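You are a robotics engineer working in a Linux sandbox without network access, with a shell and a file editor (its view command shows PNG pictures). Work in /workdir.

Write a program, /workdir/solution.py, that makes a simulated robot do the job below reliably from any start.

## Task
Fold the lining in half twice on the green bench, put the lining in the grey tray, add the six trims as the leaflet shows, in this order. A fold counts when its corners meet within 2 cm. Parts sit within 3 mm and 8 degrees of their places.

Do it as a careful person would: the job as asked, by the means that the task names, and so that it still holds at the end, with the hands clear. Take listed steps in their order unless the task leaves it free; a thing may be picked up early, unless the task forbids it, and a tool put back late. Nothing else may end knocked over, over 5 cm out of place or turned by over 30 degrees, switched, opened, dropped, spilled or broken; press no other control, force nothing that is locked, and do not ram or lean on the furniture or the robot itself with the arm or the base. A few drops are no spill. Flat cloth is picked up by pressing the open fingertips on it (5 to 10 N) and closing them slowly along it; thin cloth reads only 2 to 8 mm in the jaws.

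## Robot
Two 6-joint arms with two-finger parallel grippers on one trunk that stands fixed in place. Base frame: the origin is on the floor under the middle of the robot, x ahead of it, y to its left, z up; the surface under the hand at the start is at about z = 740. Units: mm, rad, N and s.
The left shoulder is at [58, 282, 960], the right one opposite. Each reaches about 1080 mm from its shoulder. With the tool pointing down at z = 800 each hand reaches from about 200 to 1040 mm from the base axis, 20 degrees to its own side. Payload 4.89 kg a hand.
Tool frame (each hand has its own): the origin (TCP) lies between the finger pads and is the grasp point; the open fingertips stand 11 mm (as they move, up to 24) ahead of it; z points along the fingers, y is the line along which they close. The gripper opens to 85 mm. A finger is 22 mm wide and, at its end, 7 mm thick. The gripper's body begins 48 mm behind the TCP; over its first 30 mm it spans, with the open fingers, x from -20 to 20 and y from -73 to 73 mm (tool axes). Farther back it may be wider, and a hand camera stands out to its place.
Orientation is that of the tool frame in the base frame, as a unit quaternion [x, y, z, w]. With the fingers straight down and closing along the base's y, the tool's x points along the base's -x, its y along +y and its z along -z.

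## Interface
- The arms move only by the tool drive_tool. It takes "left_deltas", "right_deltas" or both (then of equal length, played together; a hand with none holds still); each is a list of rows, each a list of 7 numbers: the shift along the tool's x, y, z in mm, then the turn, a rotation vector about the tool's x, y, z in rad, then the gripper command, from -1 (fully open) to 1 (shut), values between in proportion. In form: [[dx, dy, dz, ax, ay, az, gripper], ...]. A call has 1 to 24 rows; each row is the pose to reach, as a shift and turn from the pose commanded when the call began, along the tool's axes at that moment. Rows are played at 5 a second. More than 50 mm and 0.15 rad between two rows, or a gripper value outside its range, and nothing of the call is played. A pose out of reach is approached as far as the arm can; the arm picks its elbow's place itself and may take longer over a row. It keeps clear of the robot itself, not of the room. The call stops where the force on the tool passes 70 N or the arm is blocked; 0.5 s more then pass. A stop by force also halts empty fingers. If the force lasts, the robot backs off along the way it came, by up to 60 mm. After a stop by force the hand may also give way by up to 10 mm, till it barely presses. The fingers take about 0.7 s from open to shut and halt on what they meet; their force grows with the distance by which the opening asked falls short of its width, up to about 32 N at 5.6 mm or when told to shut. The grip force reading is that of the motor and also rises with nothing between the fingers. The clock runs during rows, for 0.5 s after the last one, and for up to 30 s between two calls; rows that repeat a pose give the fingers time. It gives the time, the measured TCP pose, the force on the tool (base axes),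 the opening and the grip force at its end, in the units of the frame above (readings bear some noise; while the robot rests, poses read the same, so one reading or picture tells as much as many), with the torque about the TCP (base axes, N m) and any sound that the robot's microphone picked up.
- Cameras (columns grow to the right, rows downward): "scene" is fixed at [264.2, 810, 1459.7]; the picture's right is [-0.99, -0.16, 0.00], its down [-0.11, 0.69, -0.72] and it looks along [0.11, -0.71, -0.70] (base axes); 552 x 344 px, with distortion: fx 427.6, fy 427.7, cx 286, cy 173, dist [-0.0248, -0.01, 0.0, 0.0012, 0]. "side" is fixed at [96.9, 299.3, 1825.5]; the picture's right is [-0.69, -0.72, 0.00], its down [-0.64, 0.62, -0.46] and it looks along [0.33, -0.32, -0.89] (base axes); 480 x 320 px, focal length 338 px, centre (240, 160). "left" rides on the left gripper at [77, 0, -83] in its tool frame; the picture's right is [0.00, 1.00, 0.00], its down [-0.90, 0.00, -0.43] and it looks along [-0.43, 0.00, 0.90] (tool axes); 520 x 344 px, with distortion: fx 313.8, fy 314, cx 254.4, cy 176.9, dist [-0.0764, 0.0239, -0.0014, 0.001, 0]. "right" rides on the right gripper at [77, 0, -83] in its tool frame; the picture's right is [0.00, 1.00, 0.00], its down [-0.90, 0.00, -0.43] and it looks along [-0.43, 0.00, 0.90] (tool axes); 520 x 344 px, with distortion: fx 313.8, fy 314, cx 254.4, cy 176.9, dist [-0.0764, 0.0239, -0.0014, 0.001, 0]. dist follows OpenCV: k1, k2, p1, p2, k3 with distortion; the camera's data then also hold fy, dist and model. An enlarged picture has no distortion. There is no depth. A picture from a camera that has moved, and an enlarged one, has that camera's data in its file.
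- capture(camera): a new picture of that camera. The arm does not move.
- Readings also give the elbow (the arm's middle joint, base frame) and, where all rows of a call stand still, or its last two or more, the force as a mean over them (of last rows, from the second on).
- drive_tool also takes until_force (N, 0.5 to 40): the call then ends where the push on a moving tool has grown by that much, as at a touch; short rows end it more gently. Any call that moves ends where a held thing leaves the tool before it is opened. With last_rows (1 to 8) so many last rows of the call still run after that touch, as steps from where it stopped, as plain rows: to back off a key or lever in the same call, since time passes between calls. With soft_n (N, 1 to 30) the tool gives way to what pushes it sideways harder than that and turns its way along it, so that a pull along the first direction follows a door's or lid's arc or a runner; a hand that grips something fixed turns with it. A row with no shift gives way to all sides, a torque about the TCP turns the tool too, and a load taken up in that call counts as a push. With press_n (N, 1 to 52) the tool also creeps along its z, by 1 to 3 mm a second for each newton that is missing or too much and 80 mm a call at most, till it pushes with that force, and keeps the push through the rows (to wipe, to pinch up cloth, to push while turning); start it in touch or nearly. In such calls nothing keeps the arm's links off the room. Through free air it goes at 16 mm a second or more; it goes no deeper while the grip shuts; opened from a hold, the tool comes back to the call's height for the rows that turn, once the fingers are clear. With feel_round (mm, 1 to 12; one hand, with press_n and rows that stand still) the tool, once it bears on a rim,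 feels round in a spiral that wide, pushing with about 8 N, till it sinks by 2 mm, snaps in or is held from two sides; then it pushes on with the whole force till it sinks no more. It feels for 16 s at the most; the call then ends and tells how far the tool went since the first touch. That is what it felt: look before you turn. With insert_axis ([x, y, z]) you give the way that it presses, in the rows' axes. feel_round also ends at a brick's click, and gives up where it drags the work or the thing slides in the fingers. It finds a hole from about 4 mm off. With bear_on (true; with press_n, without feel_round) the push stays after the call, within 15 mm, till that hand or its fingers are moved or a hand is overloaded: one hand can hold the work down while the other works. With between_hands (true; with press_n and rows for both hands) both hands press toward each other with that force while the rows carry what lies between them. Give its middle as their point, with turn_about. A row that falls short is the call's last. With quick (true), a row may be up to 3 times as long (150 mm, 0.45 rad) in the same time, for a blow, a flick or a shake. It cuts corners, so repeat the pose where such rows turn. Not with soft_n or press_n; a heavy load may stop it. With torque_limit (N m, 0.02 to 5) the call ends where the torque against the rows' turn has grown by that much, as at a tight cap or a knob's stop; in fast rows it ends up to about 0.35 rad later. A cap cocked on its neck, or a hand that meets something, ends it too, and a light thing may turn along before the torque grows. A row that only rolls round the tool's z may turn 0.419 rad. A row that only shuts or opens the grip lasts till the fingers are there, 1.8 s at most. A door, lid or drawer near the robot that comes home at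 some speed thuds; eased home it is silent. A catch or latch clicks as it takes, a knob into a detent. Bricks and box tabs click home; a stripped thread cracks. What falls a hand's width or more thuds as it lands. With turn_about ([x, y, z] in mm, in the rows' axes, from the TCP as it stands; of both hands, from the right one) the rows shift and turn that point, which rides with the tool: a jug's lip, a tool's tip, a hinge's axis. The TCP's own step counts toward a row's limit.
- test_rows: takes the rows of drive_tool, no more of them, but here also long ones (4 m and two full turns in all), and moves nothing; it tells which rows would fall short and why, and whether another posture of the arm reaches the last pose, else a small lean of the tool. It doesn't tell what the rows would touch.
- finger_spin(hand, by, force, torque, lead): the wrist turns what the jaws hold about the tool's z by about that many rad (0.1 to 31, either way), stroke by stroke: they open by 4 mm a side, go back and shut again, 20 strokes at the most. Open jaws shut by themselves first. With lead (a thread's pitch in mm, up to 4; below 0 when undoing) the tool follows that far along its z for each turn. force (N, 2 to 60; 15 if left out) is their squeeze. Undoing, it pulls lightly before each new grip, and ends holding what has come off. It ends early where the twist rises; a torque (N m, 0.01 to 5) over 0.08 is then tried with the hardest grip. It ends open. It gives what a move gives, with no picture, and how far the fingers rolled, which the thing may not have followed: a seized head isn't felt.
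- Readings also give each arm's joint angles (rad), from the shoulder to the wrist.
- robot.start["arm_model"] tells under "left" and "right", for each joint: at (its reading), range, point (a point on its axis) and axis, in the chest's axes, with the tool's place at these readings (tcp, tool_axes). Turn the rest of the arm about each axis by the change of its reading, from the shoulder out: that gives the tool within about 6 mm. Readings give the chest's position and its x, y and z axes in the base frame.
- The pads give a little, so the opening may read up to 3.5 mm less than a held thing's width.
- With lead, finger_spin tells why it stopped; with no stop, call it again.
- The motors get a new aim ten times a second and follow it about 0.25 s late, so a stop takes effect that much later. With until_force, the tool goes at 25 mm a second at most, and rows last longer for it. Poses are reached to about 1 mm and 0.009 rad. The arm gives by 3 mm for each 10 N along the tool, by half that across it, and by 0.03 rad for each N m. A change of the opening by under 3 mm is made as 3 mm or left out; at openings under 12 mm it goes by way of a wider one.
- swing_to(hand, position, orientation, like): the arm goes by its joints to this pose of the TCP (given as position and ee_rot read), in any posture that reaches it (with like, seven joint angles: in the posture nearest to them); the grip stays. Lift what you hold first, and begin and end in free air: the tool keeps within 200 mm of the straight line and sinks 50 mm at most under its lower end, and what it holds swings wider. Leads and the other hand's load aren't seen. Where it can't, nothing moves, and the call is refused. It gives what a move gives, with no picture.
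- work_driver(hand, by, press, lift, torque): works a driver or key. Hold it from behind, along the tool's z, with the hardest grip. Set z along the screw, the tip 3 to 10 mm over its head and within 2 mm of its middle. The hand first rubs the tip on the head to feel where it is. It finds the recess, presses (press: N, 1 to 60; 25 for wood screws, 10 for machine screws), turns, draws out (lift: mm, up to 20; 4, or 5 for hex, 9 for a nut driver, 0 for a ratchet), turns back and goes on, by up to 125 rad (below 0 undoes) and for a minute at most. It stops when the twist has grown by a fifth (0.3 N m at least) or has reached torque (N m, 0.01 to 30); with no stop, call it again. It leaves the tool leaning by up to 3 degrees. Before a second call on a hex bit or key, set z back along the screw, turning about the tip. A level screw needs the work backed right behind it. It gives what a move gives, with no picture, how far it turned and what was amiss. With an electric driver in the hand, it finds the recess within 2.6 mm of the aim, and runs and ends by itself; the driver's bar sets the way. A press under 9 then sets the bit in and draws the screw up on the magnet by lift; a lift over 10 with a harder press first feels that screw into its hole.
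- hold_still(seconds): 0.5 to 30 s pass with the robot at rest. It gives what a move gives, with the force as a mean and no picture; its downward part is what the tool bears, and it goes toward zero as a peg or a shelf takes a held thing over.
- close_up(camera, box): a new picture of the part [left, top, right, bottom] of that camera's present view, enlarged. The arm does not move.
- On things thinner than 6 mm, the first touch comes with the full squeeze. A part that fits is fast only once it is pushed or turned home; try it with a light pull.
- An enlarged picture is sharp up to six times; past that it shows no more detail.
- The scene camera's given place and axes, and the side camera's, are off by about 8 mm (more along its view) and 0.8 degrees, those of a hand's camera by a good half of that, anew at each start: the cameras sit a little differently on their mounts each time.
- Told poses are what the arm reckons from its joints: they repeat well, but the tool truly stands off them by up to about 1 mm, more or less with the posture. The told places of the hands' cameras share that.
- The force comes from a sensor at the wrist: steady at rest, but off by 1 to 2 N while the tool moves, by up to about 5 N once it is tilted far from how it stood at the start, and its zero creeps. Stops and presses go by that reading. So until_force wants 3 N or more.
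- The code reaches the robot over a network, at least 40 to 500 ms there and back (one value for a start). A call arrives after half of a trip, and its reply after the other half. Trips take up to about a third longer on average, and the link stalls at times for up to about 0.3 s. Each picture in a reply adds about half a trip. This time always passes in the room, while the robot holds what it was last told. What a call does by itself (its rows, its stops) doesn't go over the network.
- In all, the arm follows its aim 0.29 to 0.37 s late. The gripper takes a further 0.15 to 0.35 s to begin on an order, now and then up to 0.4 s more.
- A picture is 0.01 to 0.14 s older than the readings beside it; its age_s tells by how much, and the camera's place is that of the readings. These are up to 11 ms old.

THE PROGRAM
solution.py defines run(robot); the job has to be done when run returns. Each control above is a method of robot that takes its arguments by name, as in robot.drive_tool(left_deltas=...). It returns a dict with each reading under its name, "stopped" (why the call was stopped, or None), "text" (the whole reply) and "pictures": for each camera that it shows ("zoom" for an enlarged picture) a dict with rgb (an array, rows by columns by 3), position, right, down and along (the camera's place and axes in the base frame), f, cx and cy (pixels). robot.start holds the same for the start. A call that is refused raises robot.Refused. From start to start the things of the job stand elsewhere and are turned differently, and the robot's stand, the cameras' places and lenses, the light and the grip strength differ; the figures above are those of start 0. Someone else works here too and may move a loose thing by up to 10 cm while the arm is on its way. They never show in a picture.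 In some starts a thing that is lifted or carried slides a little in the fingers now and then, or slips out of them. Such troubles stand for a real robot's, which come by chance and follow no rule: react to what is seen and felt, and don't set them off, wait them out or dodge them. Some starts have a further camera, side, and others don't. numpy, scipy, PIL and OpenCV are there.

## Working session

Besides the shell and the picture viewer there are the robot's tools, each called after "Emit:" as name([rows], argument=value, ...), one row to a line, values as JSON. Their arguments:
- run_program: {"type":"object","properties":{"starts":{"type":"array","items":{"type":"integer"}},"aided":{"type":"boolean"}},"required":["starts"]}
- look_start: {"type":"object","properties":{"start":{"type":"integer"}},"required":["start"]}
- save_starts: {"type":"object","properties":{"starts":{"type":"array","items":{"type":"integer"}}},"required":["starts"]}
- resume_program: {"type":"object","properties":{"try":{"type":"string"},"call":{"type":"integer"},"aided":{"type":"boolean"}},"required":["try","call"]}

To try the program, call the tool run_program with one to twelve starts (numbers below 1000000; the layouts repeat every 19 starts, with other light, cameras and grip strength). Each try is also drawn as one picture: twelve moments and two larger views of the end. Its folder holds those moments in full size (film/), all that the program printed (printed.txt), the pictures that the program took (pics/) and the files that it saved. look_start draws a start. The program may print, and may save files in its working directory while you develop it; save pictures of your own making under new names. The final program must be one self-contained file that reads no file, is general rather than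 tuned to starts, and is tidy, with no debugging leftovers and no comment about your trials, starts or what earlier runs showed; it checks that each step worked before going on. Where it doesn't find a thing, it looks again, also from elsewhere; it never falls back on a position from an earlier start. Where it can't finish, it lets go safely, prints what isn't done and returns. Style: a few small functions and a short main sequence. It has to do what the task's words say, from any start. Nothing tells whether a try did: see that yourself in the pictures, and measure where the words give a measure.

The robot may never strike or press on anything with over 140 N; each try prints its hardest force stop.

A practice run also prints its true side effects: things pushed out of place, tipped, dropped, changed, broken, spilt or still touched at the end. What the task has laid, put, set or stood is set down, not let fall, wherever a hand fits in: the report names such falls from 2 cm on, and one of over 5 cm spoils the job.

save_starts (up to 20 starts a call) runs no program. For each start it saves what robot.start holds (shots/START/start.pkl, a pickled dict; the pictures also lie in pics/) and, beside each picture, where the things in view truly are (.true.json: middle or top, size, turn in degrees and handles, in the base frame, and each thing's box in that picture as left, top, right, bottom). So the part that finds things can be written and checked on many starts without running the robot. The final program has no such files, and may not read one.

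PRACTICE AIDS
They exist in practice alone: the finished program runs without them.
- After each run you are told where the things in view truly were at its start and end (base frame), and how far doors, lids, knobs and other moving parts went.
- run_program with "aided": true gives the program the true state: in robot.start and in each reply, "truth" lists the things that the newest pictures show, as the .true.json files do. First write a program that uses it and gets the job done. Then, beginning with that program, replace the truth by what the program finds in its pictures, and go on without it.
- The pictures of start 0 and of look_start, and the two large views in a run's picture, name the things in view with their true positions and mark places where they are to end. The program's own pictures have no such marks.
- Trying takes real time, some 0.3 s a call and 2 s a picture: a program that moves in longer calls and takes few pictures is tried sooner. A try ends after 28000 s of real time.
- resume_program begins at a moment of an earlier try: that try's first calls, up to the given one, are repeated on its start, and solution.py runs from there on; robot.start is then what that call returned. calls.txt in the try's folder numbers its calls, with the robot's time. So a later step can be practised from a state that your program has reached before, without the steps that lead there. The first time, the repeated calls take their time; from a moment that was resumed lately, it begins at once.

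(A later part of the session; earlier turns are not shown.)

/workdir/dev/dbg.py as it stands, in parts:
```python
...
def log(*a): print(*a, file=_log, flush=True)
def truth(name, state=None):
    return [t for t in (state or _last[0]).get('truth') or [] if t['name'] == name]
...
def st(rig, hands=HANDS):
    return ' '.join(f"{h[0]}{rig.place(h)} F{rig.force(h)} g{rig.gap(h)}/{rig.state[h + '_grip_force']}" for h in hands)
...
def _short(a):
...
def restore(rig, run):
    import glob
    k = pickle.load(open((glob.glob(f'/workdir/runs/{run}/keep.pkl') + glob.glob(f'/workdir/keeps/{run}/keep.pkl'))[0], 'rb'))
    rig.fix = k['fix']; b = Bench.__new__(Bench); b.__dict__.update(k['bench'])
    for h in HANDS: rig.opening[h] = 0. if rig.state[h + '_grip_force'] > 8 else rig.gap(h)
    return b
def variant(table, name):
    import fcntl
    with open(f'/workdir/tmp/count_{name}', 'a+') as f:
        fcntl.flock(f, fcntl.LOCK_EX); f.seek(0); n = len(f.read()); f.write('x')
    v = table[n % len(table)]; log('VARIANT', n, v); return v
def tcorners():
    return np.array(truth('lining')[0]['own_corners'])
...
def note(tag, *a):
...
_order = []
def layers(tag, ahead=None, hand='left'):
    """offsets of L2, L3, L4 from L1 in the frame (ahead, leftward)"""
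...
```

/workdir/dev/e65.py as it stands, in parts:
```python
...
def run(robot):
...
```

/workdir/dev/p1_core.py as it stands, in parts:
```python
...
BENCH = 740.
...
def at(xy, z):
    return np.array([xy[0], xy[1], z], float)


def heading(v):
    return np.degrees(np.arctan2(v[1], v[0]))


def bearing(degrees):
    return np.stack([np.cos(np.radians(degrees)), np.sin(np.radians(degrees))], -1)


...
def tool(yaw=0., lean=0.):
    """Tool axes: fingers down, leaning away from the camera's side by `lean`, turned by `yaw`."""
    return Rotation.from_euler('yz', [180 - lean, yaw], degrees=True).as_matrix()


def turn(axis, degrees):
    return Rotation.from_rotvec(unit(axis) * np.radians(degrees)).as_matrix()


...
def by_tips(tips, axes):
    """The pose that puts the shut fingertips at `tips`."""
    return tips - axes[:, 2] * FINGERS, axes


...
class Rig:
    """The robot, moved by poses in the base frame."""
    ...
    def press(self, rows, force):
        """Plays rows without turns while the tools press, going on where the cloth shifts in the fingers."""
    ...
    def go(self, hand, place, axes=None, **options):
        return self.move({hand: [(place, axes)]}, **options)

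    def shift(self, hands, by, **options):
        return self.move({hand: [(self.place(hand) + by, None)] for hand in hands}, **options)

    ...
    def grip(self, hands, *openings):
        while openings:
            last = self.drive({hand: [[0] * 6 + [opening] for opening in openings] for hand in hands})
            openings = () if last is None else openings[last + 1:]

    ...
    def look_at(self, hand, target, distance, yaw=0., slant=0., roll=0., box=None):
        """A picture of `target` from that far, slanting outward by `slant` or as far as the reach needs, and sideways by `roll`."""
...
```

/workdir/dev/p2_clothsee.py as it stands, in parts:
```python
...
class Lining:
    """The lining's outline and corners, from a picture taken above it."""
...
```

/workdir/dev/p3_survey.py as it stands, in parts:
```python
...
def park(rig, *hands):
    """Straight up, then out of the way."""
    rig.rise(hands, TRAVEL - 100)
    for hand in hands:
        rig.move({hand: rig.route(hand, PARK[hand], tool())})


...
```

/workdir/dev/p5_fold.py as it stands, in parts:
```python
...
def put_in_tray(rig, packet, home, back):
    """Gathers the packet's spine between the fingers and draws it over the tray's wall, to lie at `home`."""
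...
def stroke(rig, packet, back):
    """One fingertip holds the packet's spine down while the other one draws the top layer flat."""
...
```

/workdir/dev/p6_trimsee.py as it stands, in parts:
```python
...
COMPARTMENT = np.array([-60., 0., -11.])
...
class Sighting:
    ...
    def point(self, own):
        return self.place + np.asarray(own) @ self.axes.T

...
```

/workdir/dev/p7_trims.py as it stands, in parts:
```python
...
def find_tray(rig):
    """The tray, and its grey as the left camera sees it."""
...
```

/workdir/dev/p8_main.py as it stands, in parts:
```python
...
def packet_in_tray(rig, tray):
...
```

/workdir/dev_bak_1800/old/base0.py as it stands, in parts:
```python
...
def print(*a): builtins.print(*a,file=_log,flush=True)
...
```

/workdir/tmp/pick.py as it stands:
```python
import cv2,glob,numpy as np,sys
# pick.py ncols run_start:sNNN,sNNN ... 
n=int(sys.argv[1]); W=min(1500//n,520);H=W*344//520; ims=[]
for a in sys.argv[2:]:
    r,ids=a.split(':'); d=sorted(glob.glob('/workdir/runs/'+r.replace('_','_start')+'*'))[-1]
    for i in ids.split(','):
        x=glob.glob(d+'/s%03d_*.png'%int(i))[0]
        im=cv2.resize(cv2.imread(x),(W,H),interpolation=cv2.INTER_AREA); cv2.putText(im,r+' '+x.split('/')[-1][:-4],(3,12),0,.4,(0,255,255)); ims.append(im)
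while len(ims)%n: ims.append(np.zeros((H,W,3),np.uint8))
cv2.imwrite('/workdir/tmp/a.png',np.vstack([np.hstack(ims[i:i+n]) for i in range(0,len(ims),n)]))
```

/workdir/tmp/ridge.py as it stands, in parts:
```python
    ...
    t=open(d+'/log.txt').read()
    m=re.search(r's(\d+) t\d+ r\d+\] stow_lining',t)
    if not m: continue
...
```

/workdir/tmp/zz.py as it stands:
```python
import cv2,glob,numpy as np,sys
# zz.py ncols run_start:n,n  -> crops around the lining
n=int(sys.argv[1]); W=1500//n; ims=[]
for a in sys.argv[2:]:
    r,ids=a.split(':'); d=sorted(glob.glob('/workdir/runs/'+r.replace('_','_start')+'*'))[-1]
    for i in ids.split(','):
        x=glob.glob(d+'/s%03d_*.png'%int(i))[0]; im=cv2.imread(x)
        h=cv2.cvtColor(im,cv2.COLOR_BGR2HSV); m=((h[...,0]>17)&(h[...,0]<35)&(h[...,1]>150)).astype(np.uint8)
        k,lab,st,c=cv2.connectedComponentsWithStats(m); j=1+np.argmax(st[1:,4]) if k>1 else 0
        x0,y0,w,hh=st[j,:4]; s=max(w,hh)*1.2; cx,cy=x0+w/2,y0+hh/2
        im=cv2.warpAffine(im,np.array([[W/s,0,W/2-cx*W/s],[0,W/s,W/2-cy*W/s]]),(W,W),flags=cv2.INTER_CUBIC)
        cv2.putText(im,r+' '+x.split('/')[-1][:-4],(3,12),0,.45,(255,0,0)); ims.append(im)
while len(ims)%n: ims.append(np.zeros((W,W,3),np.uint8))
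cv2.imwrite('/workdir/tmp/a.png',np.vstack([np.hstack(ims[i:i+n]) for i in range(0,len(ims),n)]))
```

View /workdir/tmp/a.png

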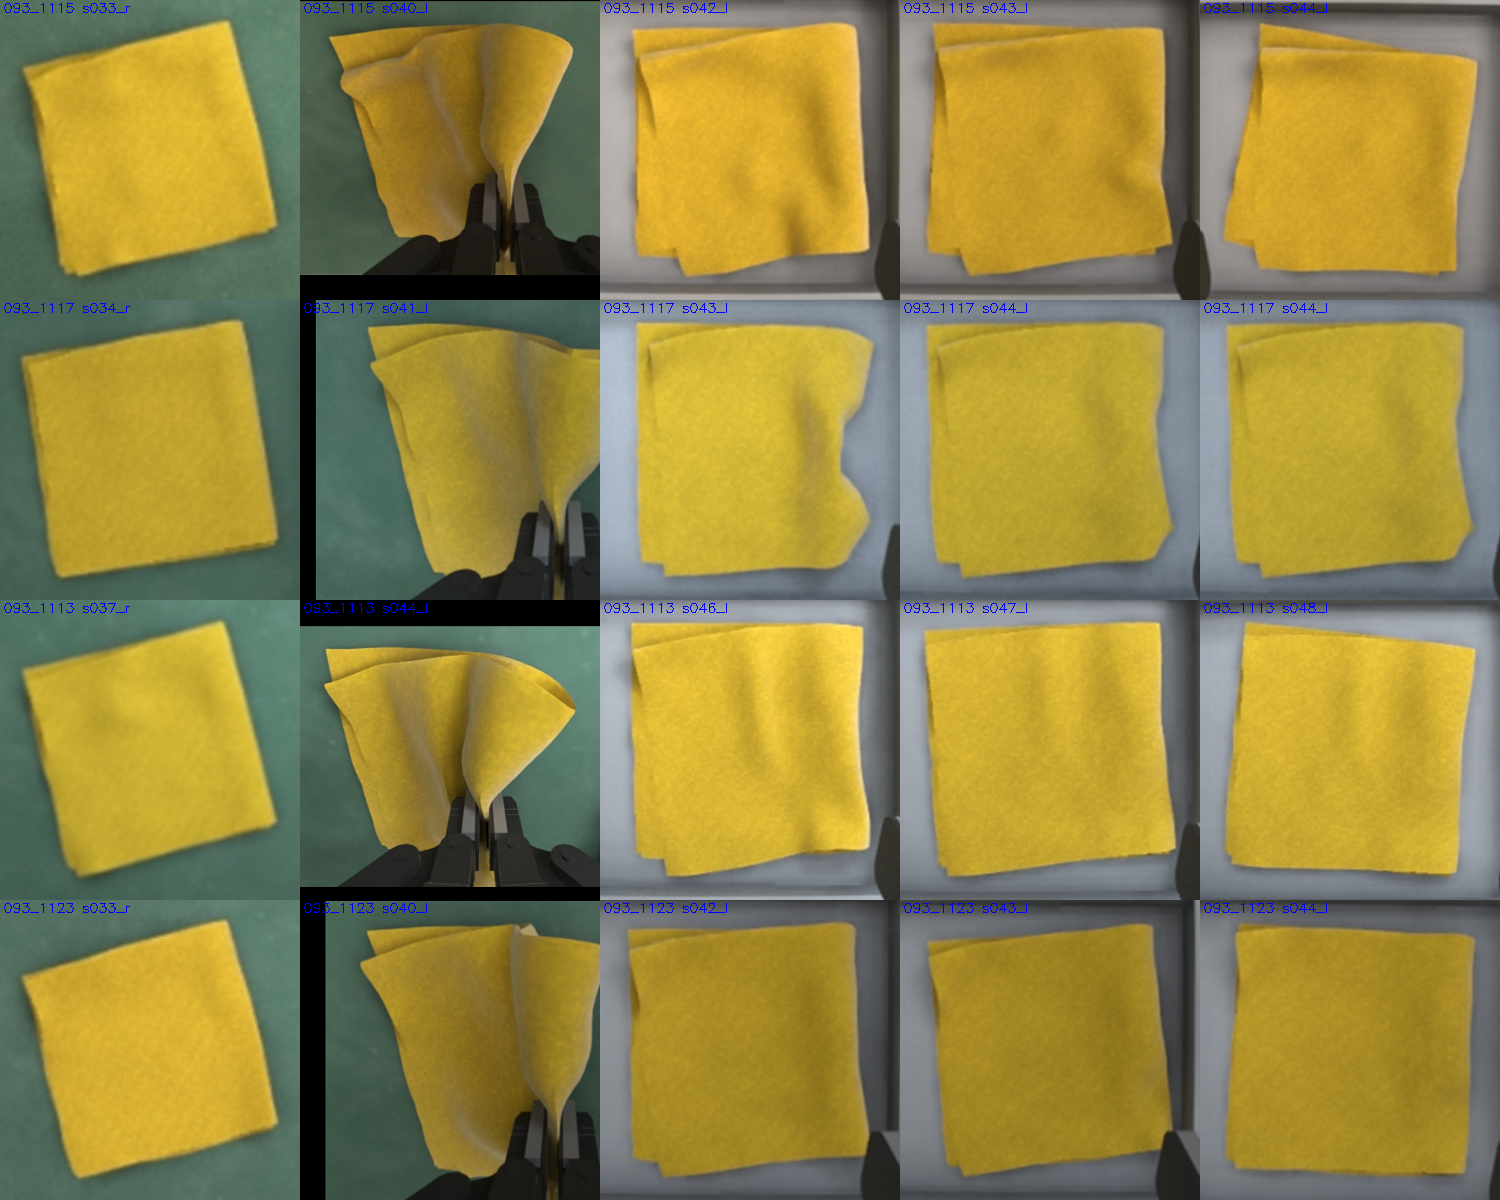

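```bash
cd /workdir && cat > tmp/tr.py <<'EOF'
import glob,re,sys,numpy as np
for r in sys.argv[1:]:
  for d in sorted(glob.glob(f'runs/{r}_start*')):
    t=open(d+'/log.txt').read()
    m=re.search(r'LAY packet.*?size\[(.*?)\] fill ([\d.]+) rot (-?\d+)\s+(\(.*?\)) (\(.*?\)) (\(.*?\)) = (\d+)',t)
    if not m: continue
    top=re.search(r'RESULT packet.*top ([\d.]+)',t)[1]
    v=re.search(r'VARIANT \d+ (.*)',t)
    out=[d[5:].replace('start',''),v[1] if v else '','sz',' '.join(m[1].split()),'top',int(float(top))-740,m[5],m[6],'|']
    for tag in ('shut','up','in'):
        k=re.search(r'LAY %s (\(.*?\)) (\(.*?\)) (\(.*?\)) = (\d+).*g ([\d.]+)'%tag,t)
        if k: out+=[k[3],'g'+k[5]]
    out+=['|']
    for k in re.finditer(r'LAY tray\d? .*?size\[(.*?)\].*?(\(.*?\)) (\(.*?\)) (\(.*?\)) = (\d+).*\n.*top ([\d.]+)',t): out+=[k[5]+'^%d'%(float(k[6])-746)]
    print(*out)
EOF
python3 tmp/tr.py 082 083 084 086 087 093
```

```text
082_551 {'depth': 69.0, 'tip': -2, 'force': 16} sz 166.9 159.9 top 15 (-9,-1) (-6,0) | (-7,1) g8.4 (3,12) g6.5 (9,22) g6.5 | 24^26
082_552 {'depth': 60.0, 'tip': -2, 'force': 12} sz 160.6 158.6 top 28 (-2,-1) (2,0) | (2,1) g6.8 (1,3) g4.4 (2,11) g4.8 | 12^30
082_553 {'depth': 75.0, 'tip': -2, 'force': 12} sz 165.4 162.8 top 15 (-7,-3) (-4,-3) | (-4,-6) g7.2 (2,-3) g4.8 (7,13) g4.8 | 18^37
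082_554 {'depth': 60.0, 'tip': -2, 'force': 12} sz 165.1 160.2 top 23 (-30,-13) (-6,-11) | (-2,-8) g3.2 (0,-18) g3.2 (-2,-6) g3.2 | 34^34
082_555 {'depth': 69.0, 'tip': -2} sz 165.2 162.7 top 16 (-10,-2) (-6,-5) | (-9,-3) g6.8 (1,7) g6.5 (4,13) g6.0 | 19^32
082_556 {'depth': 60.0, 'tip': -2, 'force': 12} sz 160.4 162.6 top 12 (-2,-4) (1,-1) | (3,-1) g7.5 (3,-2) g6.3 (5,6) g6.0 | 8^26
082_557 {'depth': 69.0, 'tip': -2, 'force': 16} sz 162.5 158.9 top 25 (-2,-2) (-1,-6) | (-1,-7) g11.2 (0,-7) g11.2 (0,-3) g11.2 | 5^34
082_558 {'depth': 69.0, 'tip': -2, 'force': 16} sz 162.3 159.9 top 26 (-4,1) (0,0) | (-4,1) g7.8 (2,11) g4.8 (6,21) g4.8 | 22^34
082_559 {'depth': 69.0, 'tip': -2} sz 163.6 162.3 top 16 (-6,-2) (-3,-4) | (-6,-3) g4.1 (-1,4) g4.1 (3,12) g4.1 | 16^27
082_560 {'depth': 75.0, 'tip': -2, 'force': 12} sz 164.2 160.9 top 17 (-8,-6) (-6,-3) | (-6,-5) g10.9 (-7,-6) g4.4 (-5,3) g4.4 | 6^23
082_561 {'depth': 69.0, 'tip': -2} sz 160.8 163.5 top 19 (-7,-6) (3,-1) | (1,0) g6.7 (10,10) g6.1 (15,18) g6.1 | 27^28
082_562 {'depth': 75.0, 'tip': -2, 'force': 12} sz 162. 163.8 top 17 (-1,-2) (4,-1) | (5,-3) g7.7 (5,-4) g3.8 (7,1) g3.8 | 6^40
083_564  sz 166.1 161.7 top 18 (-12,-2) (-4,-5) | (-4,-8) g6.7 (-4,-8) g4.5 (-4,0) g4.5 | 10^22
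083_565  sz 161.1 162.4 top 13 (-5,-2) (0,-2) | (1,-3) g6.8 (2,-4) g5.9 (6,4) g5.9 | 6^29
083_566  sz 163.8 161.9 top 15 (-7,0) (-1,0) | (0,1) g5.5 (2,15) g4.9 (2,24) g4.9 | 23^25
083_567  sz 164.5 161.8 top 17 (-10,-8) (-9,-7) | (-10,-6) g4.5 (-7,0) g3.9 (-1,15) g3.9 | 15^29
083_568  sz 162.1 160.8 top 23 (-8,-5) (-2,1) | (-2,0) g4.1 (0,4) g4.1 (4,11) g4.1 | 14^19
083_569  sz 161.9 160.7 top 16 (1,2) (7,3) | (9,3) g4.4 (10,9) g4.1 (14,16) g4.1 | 20^25
083_570  sz 161. 162. top 20 (-4,-5) (0,-2) | (2,-3) g6.7 (0,5) g5.3 (-1,13) g5.3 | 14^27
083_571  sz 160.1 163.2 top 20 (-5,-3) (2,-2) | (2,-1) g4.8 (8,8) g3.5 (14,18) g3.5 | 26^21
083_572  sz 165. 163.6 top 16 (-7,-10) (0,-5) | (0,-5) g7.2 (3,5) g5.1 (3,17) g5.1 | 19^24
083_573  sz 160.5 162.1 top 14 (-1,-3) (2,0) | (4,-2) g8.4 (8,13) g7.2 (9,22) g7.2 | 25^28
083_574  sz 165.8 161.1 top 19 (-5,5) (0,1) | (-2,-4) g8.3 (-2,-2) g5.7 (-1,6) g5.7 | 10^24
084_575 {'strokes': [(50, 6), (50, 6), (50, 40), (50, 60)], 'w': 40, 'f': 8} sz 162.6 162.7 top 14 (-4,-4) (-2,-1) | (0,0) g6.0 (1,14) g4.7 (0,18) g4.7 | 18^24
084_576 {'strokes': [(50, 6), (50, 55), (0, 6), (0, 55)], 'w': 50, 'f': 8} sz 161.1 163. top 14 (0,-1) (3,1) | (3,-1) g6.0 (6,6) g4.0 (9,15) g4.0 | 19^30
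084_577 {'strokes': [(50, 6), (50, 6), (50, 40), (50, 60)], 'w': 40, 'f': 8} sz 162.8 163.6 top 15 (-9,-3) (-5,-5) | (-5,-3) g6.7 (-1,8) g3.9 (-1,15) g3.9 | 17^26
084_578 {'strokes': [(15, 6), (15, 55), (55, 6), (55, 55)], 'w': 50, 'f': 8} sz 166.3 164.4 top 17 (-18,-17) (-9,-11) | (-9,-8) g7.0 (-4,3) g3.7 (2,21) g3.7 | 23^38
084_579 {'strokes': [(40, 6), (40, 55), (40, 6), (40, 55)], 'w': 50, 'f': 14} sz 163.1 164.2 top 14 (-6,-3) (0,-3) | (0,-1) g7.1 (4,13) g6.4 (7,21) g6.4 | 21^27
084_581 {'strokes': [(50, 6), (50, 55), (0, 6), (0, 55)], 'w': 50, 'f': 8} sz 160.7 161.1 top 15 (-4,-4) (0,1) | (1,1) g4.8 (-5,8) g4.3 (-8,13) g4.3 | 20^27
084_582 {'strokes': [(15, 6), (15, 55), (55, 6), (55, 55)], 'w': 50, 'f': 8} sz 166.5 159.8 top 25 (-13,-5) (-5,13) | (-7,9) g4.1 (-11,11) g4.1 (-14,17) g4.1 | 21^41
084_583 {'strokes': [(15, 6), (15, 55), (55, 6), (55, 55)], 'w': 50, 'f': 8} sz 166.4 162.5 top 17 (-8,-5) (-2,-6) | (-2,-6) g7.5 (2,8) g6.0 (4,19) g6.0 | 22^25
084_584 {'strokes': [(50, 6), (50, 55), (0, 6), (0, 55)], 'w': 50, 'f': 8} sz 164.5 159.9 top 13 (-9,1) (-4,2) | (-3,1) g6.8 (1,14) g4.0 (2,19) g4.0 | 20^26
084_585 {'strokes': [(50, 6), (50, 6), (50, 40), (50, 60)], 'w': 40, 'f': 8} sz 162.8 160. top 11 (-9,0) (-5,0) | (-6,1) g3.9 (-3,10) g3.5 (0,17) g3.5 | 18^27
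084_586 {'strokes': [(40, 6), (40, 55), (40, 6), (40, 55)], 'w': 50, 'f': 14} sz 163.1 161.9 top 17 (-15,-7) (-7,-5) | (-6,-2) g3.2 (-2,6) g3.2 (1,17) g3.2 | 20^24
086_589 {'depth': 75.0, 'd': 9} sz 161.5 162.9 top 17 (-4,1) (2,0) | (2,-1) g9.2 (6,12) g5.9 (10,18) g5.9 | 20^21 14^17
086_590 {'depth': 61.0, 'd': 11, 'tilt': 1} sz 165.3 160.4 top 25 (5,4) (8,2) | (8,2) g11.6 (7,10) g11.2 (12,20) g9.6 | 24^24 19^23
086_591 {'depth': 61.0, 'd': 6} sz 163.3 162.1 top 15 (8,3) (12,2) | (12,3) g6.7 (16,11) g3.7 (19,17) g4.1 | 25^32 15^23 15^22 12^20
086_592 {'depth': 61.0, 'd': 11, 'tilt': 1} sz 162.2 160.6 top 18 (-2,-2) (5,0) | (7,-1) g10.8 (10,11) g10.0 (14,20) g10.0 | 23^24 19^21
086_593 {'depth': 61.0, 'd': 11, 'tilt': 1} sz 163.8 160.4 top 21 (0,1) (4,0) | (4,0) g4.8 (5,-2) g4.5 (7,4) g4.5 | 8^20 9^17 10^17 9^17
086_594 {'depth': 61.0, 'd': 6} sz 162.4 162.9 top 17 (4,-1) (7,-1) | (8,-1) g8.3 (9,1) g6.5 (13,12) g6.5 | 17^21 11^18 10^18 9^18
086_595 {'depth': 75.0, 'd': 9} sz 161.8 161.9 top 18 (-2,2) (3,3) | (3,1) g7.6 (3,6) g6.0 (1,16) g6.0 | 15^23 5^17 5^16
086_596 {'depth': 61.0, 'd': 11, 'tilt': 1} sz 162.2 163.1 top 12 (-5,2) (-1,1) | (-1,0) g7.6 (2,10) g5.0 (2,17) g5.0 | 16^30 13^26 10^29 9^30
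086_597 {'depth': 61.0, 'd': 6} sz 160.6 161.3 top 15 (0,1) (3,0) | (4,-1) g8.1 (6,7) g6.4 (7,13) g6.4 | 14^27 8^26 8^26 8^26
086_598 {'depth': 75.0, 'd': 9} sz 162.2 161.4 top 18 (5,2) (10,6) | (10,8) g6.6 (13,18) g5.9 (16,25) g5.9 | 29^24 16^18 14^16 12^15
086_599 {'depth': 61.0, 'd': 6} sz 164.2 161.9 top 18 (4,1) (9,2) | (12,5) g3.6 (14,17) g3.6 (12,23) g3.6 | 23^29 21^21 10^19 8^18
086_600 {'depth': 75.0, 'd': 9} sz 168.2 163.2 top 13 (11,4) (13,7) | (14,5) g7.0 (13,5) g4.3 (12,5) g4.3 | 13^36 12^29 12^24 12^21
087_601  sz 166.1 166.9 top 21 (-10,-11) (-1,7) | (-1,3) g10.9 (-2,24) g10.2 (-1,39) g10.2 | 38^29 36^23 36^23 33^22
087_602  sz 165.2 161.7 top 17 (-9,-3) (-3,-3) | (-3,-7) g7.5 (2,1) g3.9 (6,14) g4.5 | 19^20 11^21 10^22
087_603  sz 162.5 163.2 top 16 (3,2) (6,2) | (8,2) g9.6 (10,10) g4.0 (11,17) g4.0 | 17^24 11^17 9^16
087_604  sz 168.9 160.4 top 16 (-12,-16) (-8,-19) | (-10,-24) g6.3 (-5,-16) g5.9 (-2,-8) g5.9 | 21^32 22^22
087_605  sz 164.8 161.3 top 12 (-8,-1) (-2,-1) | (-1,-2) g7.3 (-2,6) g6.4 (-2,9) g6.4 | 7^19 7^15 7^14
087_606  sz 161.7 162.9 top 18 (-2,-1) (3,1) | (4,1) g4.4 (7,14) g4.4 (4,16) g4.4 | 14^27 10^24 8^24 7^25
087_607  sz 162.2 163. top 18 (1,-2) (7,-1) | (9,-2) g8.6 (16,18) g3.5 (20,29) g3.5 | 32^37 21^34 17^34 16^33
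087_608  sz 164.4 161.1 top 15 (-9,4) (-4,0) | (-3,-2) g6.4 (-1,-1) g5.6 (1,4) g5.3 | 8^29 7^22 8^21 8^20
087_609  sz 162.9 159.6 top 22 (5,7) (6,7) | (6,6) g9.5 (6,16) g9.2 (11,22) g9.2 | 24^28 18^23 12^23 9^22
087_610  sz 161.9 163.4 top 20 (-2,-7) (6,-7) | (8,-8) g13.3 (6,-5) g11.9 (7,8) g11.9 | 10^25 7^20 6^20 6^20
087_620  sz 165.1 162.5 top 22 (-9,-7) (3,9) | (2,9) g7.5 (3,20) g4.5 (3,35) g4.0 | 33^33 17^30 11^29 11^28
087_639  sz 162.8 161.3 top 15 (-6,0) (1,0) | (3,-2) g4.8 (4,0) g4.8 (6,8) g4.8 | 10^29 8^17 7^16 6^16
093_1111  sz 161. 163.3 top 16 (-1,-2) (4,-2) | (7,-2) g7.6 (8,0) g6.4 (11,15) g6.4 | 17^20 11^22 8^22 8^22
093_1112  sz 161.1 162.7 top 17 (1,-7) (4,-9) | (6,-9) g8.9 (5,-8) g5.9 (6,0) g5.9 | 7^24 7^15 6^15
093_1113  sz 164.6 162.8 top 12 (1,3) (6,3) | (8,10) g4.9 (11,14) g4.9 (14,21) g4.3 | 25^20 10^13 10^13
093_1115  sz 161.7 165.6 top 18 (-5,-14) (5,-2) | (6,2) g6.9 (12,20) g4.5 (18,36) g4.5 | 38^25 34^20 35^20
093_1116  sz 162.5 160.7 top 24 (-3,1) (0,-2) | (0,-2) g9.0 (1,-2) g6.1 (2,5) g6.1 | 7^25 6^24 6^24
093_1117  sz 161.7 160.3 top 12 (-3,2) (1,3) | (1,3) g3.5 (6,9) g3.5 (8,17) g3.5 | 18^35 21^23
093_1118  sz 162.3 161.8 top 16 (-6,-6) (-3,-8) | (-3,-9) g7.2 (-1,-8) g5.9 (1,4) g5.9 | 5^21 5^21 5^21 5^21
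093_1119  sz 160.7 161.9 top 12 (2,-1) (4,-1) | (6,-2) g6.0 (6,-2) g4.5 (8,4) g4.5 | 9^21 10^18 10^16
093_1120  sz 162.2 162.7 top 24 (4,-4) (7,0) | (7,-3) g8.0 (8,0) g6.4 (10,6) g6.4 | 10^29 10^28 10^27 9^27
093_1121  sz 162.3 161.3 top 13 (-1,-1) (3,0) | (4,0) g6.5 (7,10) g4.3 (4,14) g4.3 | 11^24 7^17 6^17 6^16
093_1122  sz 161.2 162.7 top 15 (-1,-5) (2,-3) | (2,-4) g4.5 (2,-4) g4.5 (6,3) g4.5 | 7^20 11^15 10^15
093_1123  sz 162. 161.8 top 16 (-3,-9) (1,-7) | (4,-4) g7.7 (8,13) g4.1 (13,24) g4.3 | 24^21 15^20 9^21
```

```bash
cd /workdir && cat > tmp/last.py <<'EOF'
import re,sys,subprocess
a=[]
for r in sys.argv[2:]:
    t=open('runs/'+r.replace('_','_start')+'/log.txt').read()
    p=int(re.search(r' s(\d+) t\d+ r\d+\] put_in_tray',t)[1]); e=int(re.search(r' s(\d+) t\d+ r\d+\] stow_lining',t)[1])
    a.append(f'{r}:{p-1},{p+1},{e}')
subprocess.run(['python3','tmp/zz.py',sys.argv[1]]+a)
EOF
python3 tmp/last.py 6 086_590 086_592 087_601 087_607 091_734 091_753 091_829 091_772
```

```text
(no output)
```

View /workdir/tmp/a.png

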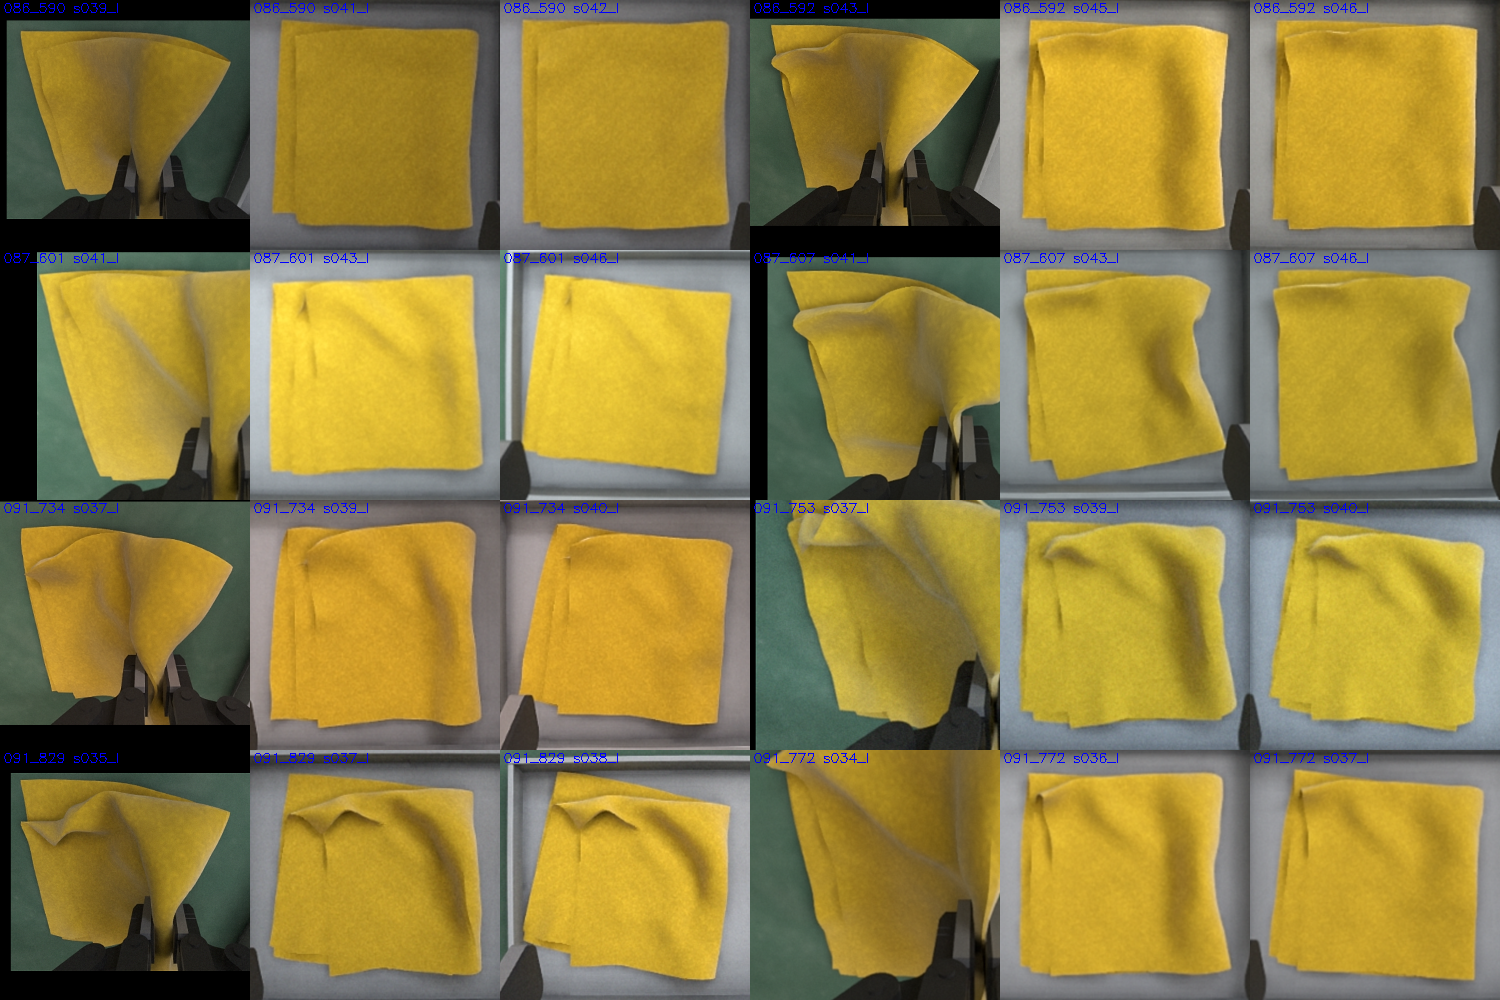

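```bash
cd /workdir && for r in 093_start1115 093_start1117 091_start734 091_start772 087_start601 086_start590; do n=$(grep -oE "[0-9]+ s[0-9]+ t[0-9]+ r[0-9]+\] stow_lining" runs/$r/log.txt); echo $r $n; grep -E "^ *$(echo $n | cut -d' ' -f1)\b" runs/$r/calls.txt | cut -c1-120; grep ORDER runs/$r/log.txt; done; head -3 runs/093_start1115/calls.txt | cut -c1-200; nproc
```

```text
093_start1115 215 s44 t466 r928] stow_lining
215 466.1 s capture
ORDER [1, 0, 3, 2] heading -19
093_start1117 208 s44 t414 r778] stow_lining
208 414.4 s capture
ORDER [1, 0, 3, 2] heading -18
091_start734 177 s40 t314 r710] stow_lining
177 314.4 s capture
ORDER [0, 3, 2, 1] heading 21
091_start772 153 s37 t300 r688] stow_lining
153 300.7 s capture
ORDER [0, 3, 2, 1] heading 3
087_start601 224 s46 t435 r720] stow_lining
224 435.6 s capture
ORDER [0, 3, 2, 1] heading 23
086_start590 192 s42 t325 r569] stow_lining
192 324.9 s capture
ORDER [3, 2, 1, 0] heading 36
1 1.6 s drive_tool
2 3.8 s drive_tool
3 6.8 s drive_tool
2
```

```bash
cd /workdir && cat > dev/e66.py <<'EOF'
def which(robot):
    import glob
    key = '%.1f s capture' % robot.start['clock']
    for r in ('093_start1115', '093_start1117', '091_start734', '091_start772', '087_start601', '086_start590', '091_start753', '091_start829', '086_start592'):
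        if key in open(f'/workdir/runs/{r}/calls.txt').read():
            _order[:] = eval(re.search(r'ORDER (\[.*?\])', open(f'/workdir/runs/{r}/log.txt').read())[1]); return r
def peek(rig, tag):
    c = tcorners().mean(0) if truth('lining') else None
    p = Lining(rig.look_at('left', at(_home[0], 746), 300), 750); _home[0] = p.middle
    layers(f'{tag} ' + _short(p).split('[\'')[0], p.ahead); log('   top', truth('lining')[0]['top_z'])
    return p
_home = [None]
def nudge(rig, packet, hold, reach, end, force, along=28, tilt=0):
    """finger A `hold` inside the outermost edge, finger B `reach` inside; closes to `end`"""
    c = tcorners()[:, :2]; ahead, back = packet.ahead, packet.across
    edge = ahead * ((c @ ahead).min() - along) + back * (c @ back).min()
    opening = reach - hold
    centre, axes = edge + back * (hold + opening / 2), turn(at(ahead, 0), tilt) @ tool(heading(ahead))
    rig.opening['left'] = opening
    rig.go('left', *by_tips(at(centre, BENCH + 55), axes))
    rig.go('left', *by_tips(at(centre, BENCH + 10), axes), step=10)
    openings = [opening] * 7 + [*np.linspace(opening, end, max(int((opening - end) / 4), 1) + 1)[1:]] + [end] * 3
    rig.press({'left': [[0, -(opening - now) / 2, 0, 0, 0, 0, now] for now in openings]}, force)
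    log('  nudged', hold, reach, end, force, st(rig, ['left']))
    rig.shift(['left'], 50 * Z, step=15)
def short(packet):
    c = tcorners()[_order, :2] @ packet.across
    return c[3] - c.min()
def run(robot):
    rig = Rig(robot); name = which(robot); restore(rig, name); log(name)
    _home[0] = np.array(truth('lining')[0]['centre'][:2])
    p = peek(rig, 'start')
    corner = at(p.middle + 55 * p.ahead - 65 * p.across, 750)
    for kw in (dict(roll=0), dict(roll=40), dict(roll=-40)):
        rig.look_at('left', corner, 200, **kw)
    for force in (12, 12, 20):
        s = short(p)
        if s < 9: break
        nudge(rig, p, 6, s + 8, 7, force, tilt=1)
        p = peek(rig, 'nudge')
EOF
dev/mk e66
```

```text
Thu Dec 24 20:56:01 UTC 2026
checked 1636 lines DUPLICATES {'run'}
```

Emit:
resume_program(try="093_start1115", call=215, aided=true)

```text
start 1115: the program ran to its end; ended at 528 s after 36 calls; force stops 1, the hardest at 70 N; side effects: none; picture: runs/094_start1115/film.png
truly, at the start (base frame, mm): lining middle [448.0, -456.0, 754.0], its own corners [[422.0, -498.0, 741.0], [353.0, -455.0, 741.0], [413.0, -302.0, 741.0], [549.0, -519.0, 741.0]], 37% lying open; green bench top [620.0, 125.0, 740.0], turned 90.0 degrees; grey tray top [360.0, 170.0, 746.0], turned -90.0 degrees; small webbing roll middle [539.0, 377.0, 761.0], turned 18.0 degrees; small thread cone middle [550.0, 485.0, 784.0], turned 137.0 degrees; zip tape roll middle [397.0, 363.0, 764.0], turned 83.0 degrees; wound bobbin middle [425.0, 426.0, 755.0], turned 8.0 degrees; wound bobbin middle [328.0, 362.0, 755.0], turned -126.0 degrees; strap buckle middle [265.0, 361.0, 755.0], turned -177.0 degrees; grey tray middle [420.0, 170.0, 774.0], turned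 -90.0 degrees; trims board middle [414.0, 404.0, 747.0], turned -94.0 degrees; tray leaflet middle [690.0, -10.0, 873.0], turned -90.0 degrees
truly, at the end (base frame, mm): lining middle [366.0, 156.0, 749.0], its own corners [[423.0, 66.0, 747.0], [419.0, 67.0, 747.0], [432.0, 75.0, 749.0], [418.0, 68.0, 749.0]], 26% lying open; green bench top [620.0, 125.0, 740.0], turned 90.0 degrees; grey tray top [360.0, 170.0, 746.0], turned -90.0 degrees; small webbing roll middle [539.0, 377.0, 761.0], turned 18.0 degrees; small thread cone middle [550.0, 485.0, 784.0], turned 137.0 degrees; zip tape roll middle [397.0, 363.0, 764.0], turned 83.0 degrees; wound bobbin middle [425.0, 426.0, 755.0], turned 8.0 degrees; wound bobbin middle [328.0, 362.0, 755.0], turned -126.0 degrees; strap buckle middle [265.0, 361.0, 755.0], turned -177.0 degrees; grey tray middle [420.0, 170.0, 774.0], turned -90.0 degrees; trims board middle [414.0, 404.0, 747.0], turned -94.0 degrees; tray leaflet middle [690.0, -10.0, 873.0], turned -90.0 degrees
```

Emit:
resume_program(try="091_start734", call=177, aided=true)

```text
start 734: the program ran to its end; ended at 365 s after 36 calls; force stops 0; side effects: none; picture: runs/095_start734/film.png
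truly, at the start (base frame, mm): lining middle [437.0, -505.0, 757.0], its own corners [[404.0, -528.0, 741.0], [350.0, -473.0, 741.0], [394.0, -463.0, 773.0], [513.0, -596.0, 741.0]], 28% lying open; green bench top [670.0, 75.0, 740.0], turned 90.0 degrees; grey tray top [410.0, 120.0, 746.0], turned -90.0 degrees; small webbing roll middle [490.0, 392.0, 761.0], turned 176.0 degrees; small thread cone middle [588.0, 473.0, 759.0], turned -164.0 degrees; zip tape roll middle [501.0, 302.0, 764.0], turned 120.0 degrees; wound bobbin middle [412.0, 380.0, 755.0], turned -90.0 degrees; wound bobbin middle [409.0, 332.0, 755.0], turned 83.0 degrees; strap buckle middle [327.0, 366.0, 759.0], turned 7.0 degrees; grey tray middle [470.0, 120.0, 774.0], turned -90.0 degrees; tray leaflet middle [740.0, -60.0, 873.0], turned -90.0 degrees; trims board middle [465.0, 340.0, 747.0], turned -90.0 degrees
truly, at the end (base frame, mm): lining middle [417.0, 85.0, 750.0], its own corners [[468.0, 7.0, 760.0], [485.0, 13.0, 750.0], [474.0, 5.0, 748.0], [473.0, 5.0, 747.0]], 26% lying open; green bench top [670.0, 75.0, 740.0], turned 90.0 degrees; grey tray top [410.0, 120.0, 746.0], turned -90.0 degrees; small webbing roll middle [490.0, 392.0, 761.0], turned 176.0 degrees; small thread cone middle [588.0, 473.0, 759.0], turned -164.0 degrees; zip tape roll middle [501.0, 302.0, 764.0], turned 120.0 degrees; wound bobbin middle [412.0, 380.0, 755.0], turned -90.0 degrees; wound bobbin middle [409.0, 332.0, 755.0], turned 83.0 degrees; strap buckle middle [327.0, 366.0, 759.0], turned 7.0 degrees; grey tray middle [470.0, 120.0, 774.0], turned -90.0 degrees; trims board middle [465.0, 340.0, 747.0], turned -90.0 degrees; tray leaflet middle [740.0, -60.0, 873.0], turned -90.0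 degrees
```

```bash
cd /workdir; for d in $(ls -d runs/09[4-9]*); do echo $d; cut -c1-250 $d/log.txt; done
```

```text
runs/094_start1115
093_start1115
LAY start L area 0.27 c[361.7 171.9] size[171.3 166.6] fill 0.902 rot -9  (4,2) (0,2) (18,30) = 35 z [7 7 8 7] L1 [ 46 -82] g 84.9 F [-0.5  0.4 -0.9]
   top 766.0
  nudged 6 38.412127390302004 7 12 l[393.9  95.2 772.5] F[1.2 1.5 8.6] g6.3/4.1
    !call 16 drive_tool [] stopped=stopped in row 4 (left hand): the held thing left the tool; the commanded p []
LAY nudge L area 0.26 c[361.8 167.1] size[167.9 159.4] fill 0.945 rot -10  (3,-1) (-1,0) (15,14) = 21 z [7 7 9 7] L1 [ 47 -90] g 85.2 F [-0.4 -0.4 -1. ]
   top 767.0
  nudged 6 23.27732836020823 7 12 l[393.6  89.7 772.5] F[ 1.3  1.9 12. ] g8.1/4.2
    !call 24 drive_tool [] stopped=stopped in row 4 (left hand): the held thing left the tool; the commanded p []
LAY nudge L area 0.26 c[362.4 162.3] size[167.2 159.8] fill 0.947 rot -11  (4,-1) (-1,1) (15,14) = 20 z [7 7 9 7] L1 [ 48 -88] g 84.9 F [-0.1 -0.2 -1.3]
   top 766.0
  nudged 6 23.26539863775332 7 20 l[393.1  84.6 772.3] F[2.2 0.1 9.7] g6.0/6.6
    !call 32 drive_tool [] stopped=stopped in row 4 (left hand): the held thing left the tool; the commanded p []
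LAY nudge L area 0.26 c[363.  158.9] size[165.5 159. ] fill 0.957 rot -12  (4,0) (-1,1) (11,10) = 15 z [7 7 9 9] L1 [ 49 -86] g 85.2 F [-0.8  0.  -1.4]
   top 766.0
runs/095_start734
091_start734
LAY start L area 0.27 c[412.2 106.2] size[162.3 170.7] fill 0.925 rot -7  (1,19) (0,21) (10,33) = 35 z [16  8  9 10] L1 [ 46 -93] g 85.3 F [-1.3 -0.6 -1. ]
   top 773.0
  nudged 6 41.38728868635252 7 12 l[446.8  24.5 772.7] F[ 0.8  2.6 13. ] g6.1/3.3
    !call 16 drive_tool [] stopped=stopped in row 4 (left hand): the held thing left the tool; the commanded p []
LAY nudge L area 0.26 c[413.2  87.8] size[161.8 164.5] fill 0.942 rot -8  (5,1) (6,2) (14,10) = 19 z [20  7  8 10] L1 [ 45 -87] g 85.3 F [-1.1 -1.  -1.5]
   top 771.0
  nudged 6 17.926390278244995 7 12 l[442.2  23.8 772.6] F[ 0.6  1.9 12.9] g7.6/2.7
    !call 24 drive_tool [] stopped=stopped in row 4 (left hand): the held thing left the tool; the commanded p []
LAY nudge L area 0.26 c[413.6  86. ] size[161.9 163.4] fill 0.946 rot -8  (4,0) (5,0) (14,9) = 19 z [20  7  8 10] L1 [ 43 -71] g 85.3 F [-1.3 -1.  -1.2]
   top 771.0
  nudged 6 17.463247769021137 7 20 l[444.4  21.8 772.5] F[-1.7  2.9 20. ] g7.6/2.2
    !call 32 drive_tool [] stopped=stopped in row 4 (left hand): the held thing left the tool; the commanded p []
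LAY nudge L area 0.26 c[414.5  84.2] size[161.7 162.1] fill 0.947 rot -8  (5,-1) (6,-1) (16,8) = 20 z [20  7  8 10] L1 [ 41 -72] g 85.3 F [-0.8 -1.4 -0.8]
   top 771.0
```

```bash
cd /workdir && python3 tmp/pick.py 3 094_1115:2,3,4,5,6,7 095_734:2,3,4,5,6,7
```

```text
(no output)
```

View /workdir/tmp/a.png

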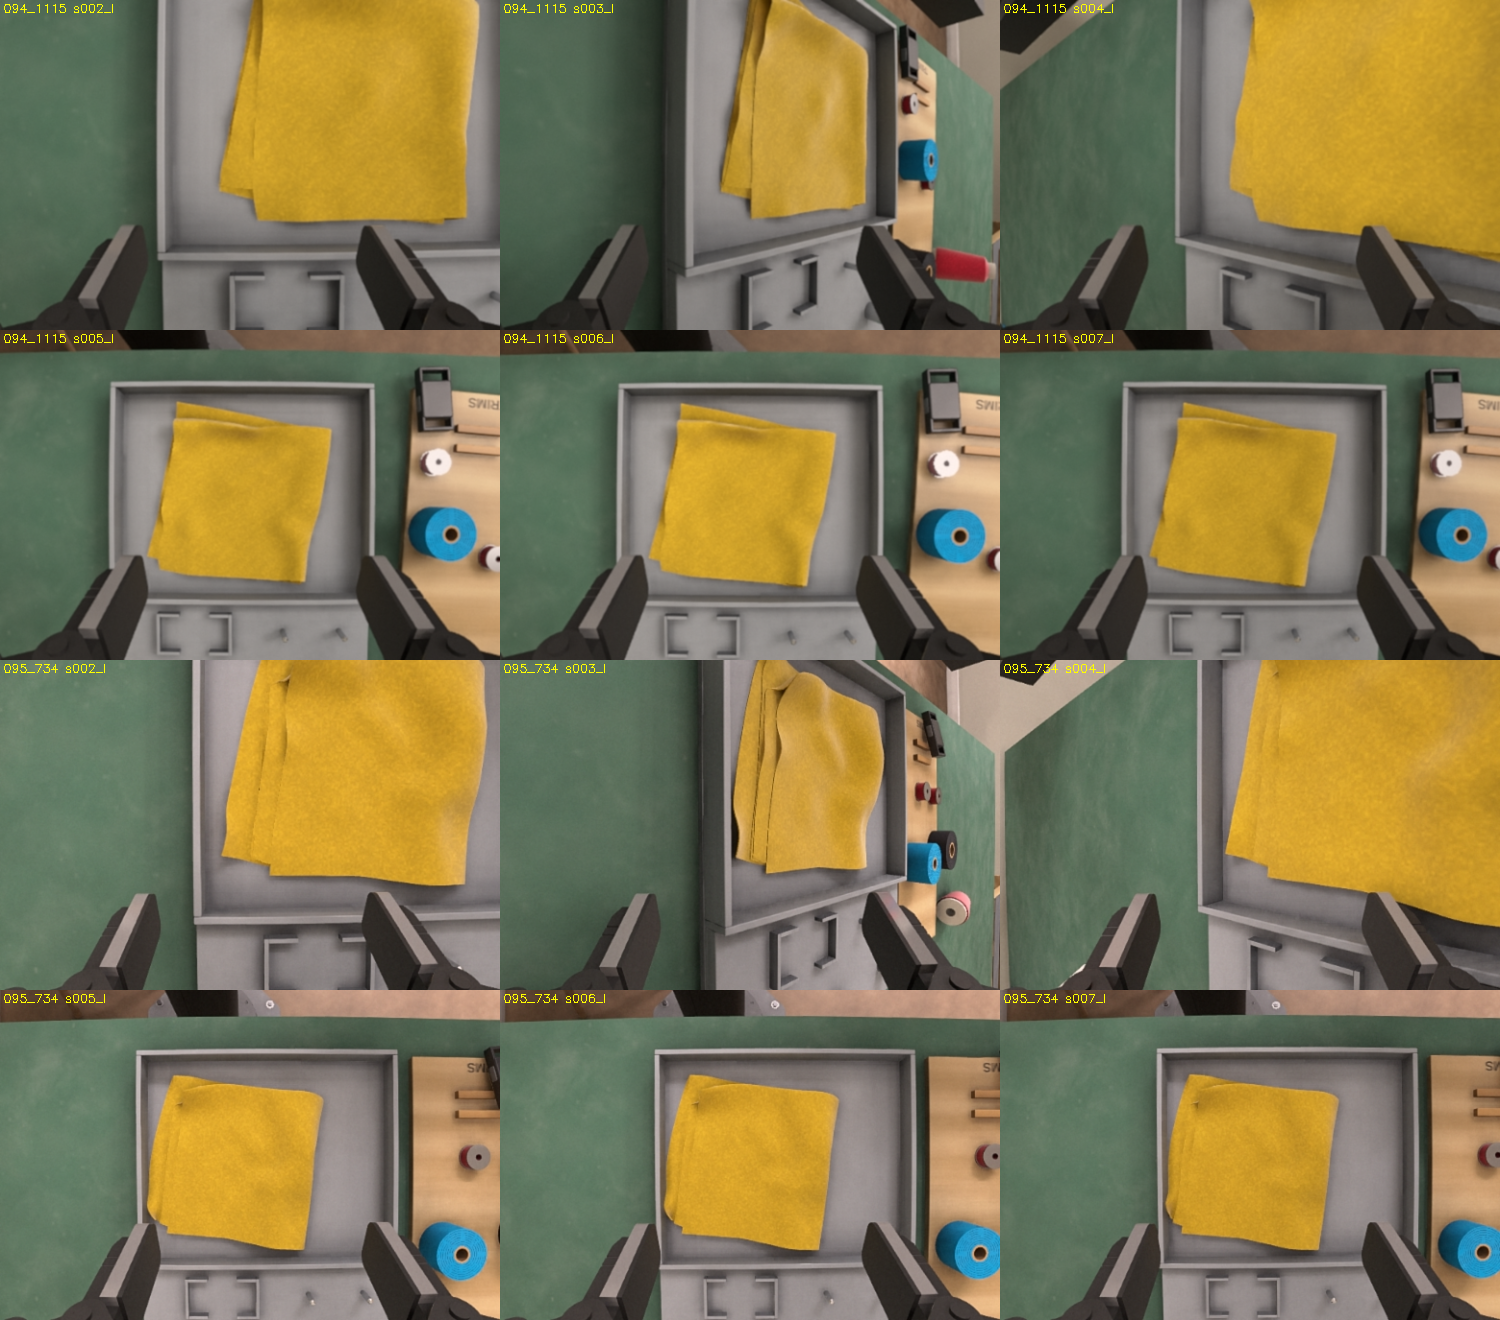

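```bash
cd /workdir
cat > dev/e67.py <<'EOF'
_fw = folding_ways; V = {}
def folding_ways(lining): return _fw(lining)[::-1] if V['wrong'] else _fw(lining)
def add_trim(*a): pass
def nudge(rig, packet, force, slant):
    ahead, back = packet.ahead, packet.across
    c = tcorners()[_order, :2]; low = c[np.argmin(c @ back)]
    dx, dy = (c[3] - low) @ np.c_[ahead, back]
    angle = np.clip(np.degrees(np.arctan2(dx, dy)), -slant, slant)
    way = bearing(heading(back) - angle); spare = 11 * abs(np.sin(np.radians(angle)))
    opening = (dy + 2 + spare / 2) / (way @ back); end = max(opening - np.hypot(dx, dy) - 2, 5)
    centre = low - 32 * ahead + back * (5 + spare / 2) + way * opening / 2
    axes = tool(heading(way) - 90); axes = turn(-axes[:, 0], 1) @ axes
    rig.opening['left'] = opening
    rig.go('left', *by_tips(at(centre, BENCH + 55), axes))
    rig.go('left', *by_tips(at(centre, BENCH + 10), axes), step=10)
    openings = [opening] * 7 + [*np.linspace(opening, end, max(int((opening - end) / 4), 1) + 1)[1:]] + [end] * 3
    rig.press({'left': [[0, -(opening - now) / 2, 0, 0, 0, 0, now] for now in openings]}, force)
    log('NUDGE f', force, 'angle', int(angle), 'open', int(opening), int(end), st(rig, ['left']))
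    rig.grip(['left'], end + 4, end + 4)
    rig.shift(['left'], 50 * Z, step=15)
def side_look(rig, packet):
    rig.look_at('left', at(packet.middle + 55 * packet.ahead - 65 * packet.across, 750), 200, roll=40); log('SIDE', _n[0])
def stow_lining(rig, packet):
    park(rig, 'right')
    tray = find_tray(rig)
    home, back = tray.point(COMPARTMENT), tray.axes[:2, 1]
    put_in_tray(rig, packet, home[:2] + 20 * back, back)
    packet = packet_in_tray(rig, tray); note('stowed', packet, 0); side_look(rig, packet)
    for n, how in enumerate(V['plan']):
        c = tcorners()[_order, :2] @ packet.across
        if how == 's':
            log('STROKE'); stroke(rig, packet, back)
        elif c[3] - c.min() > 10: nudge(rig, packet, *how)
        else: continue
        packet = packet_in_tray(rig, tray); note('stowed', packet, n + 1); side_look(rig, packet)
    return tray
_run3 = run
def run(robot):
    plans = [[(12, 25), (20, 25), 's', (6, 25)], [(6, 25), (6, 0), 's', (20, 25)], [(20, 25), (20, 0), 's', (12, 25)], ['s', (20, 25), (6, 25), (12, 0)]]
    V.update(variant([dict(wrong=w, plan=p) for w in (1, 0, 1) for p in plans], 'e67')); _run3(robot)
EOF
dev/mk e59 e67
```

```text
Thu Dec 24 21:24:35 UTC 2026
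checked 1663 lines DUPLICATES {'stow_lining', 'first_fold', 'folding_ways', 'note', 'run', 'add_trim', 'survey', 'second_fold', 'find_lining'}
```

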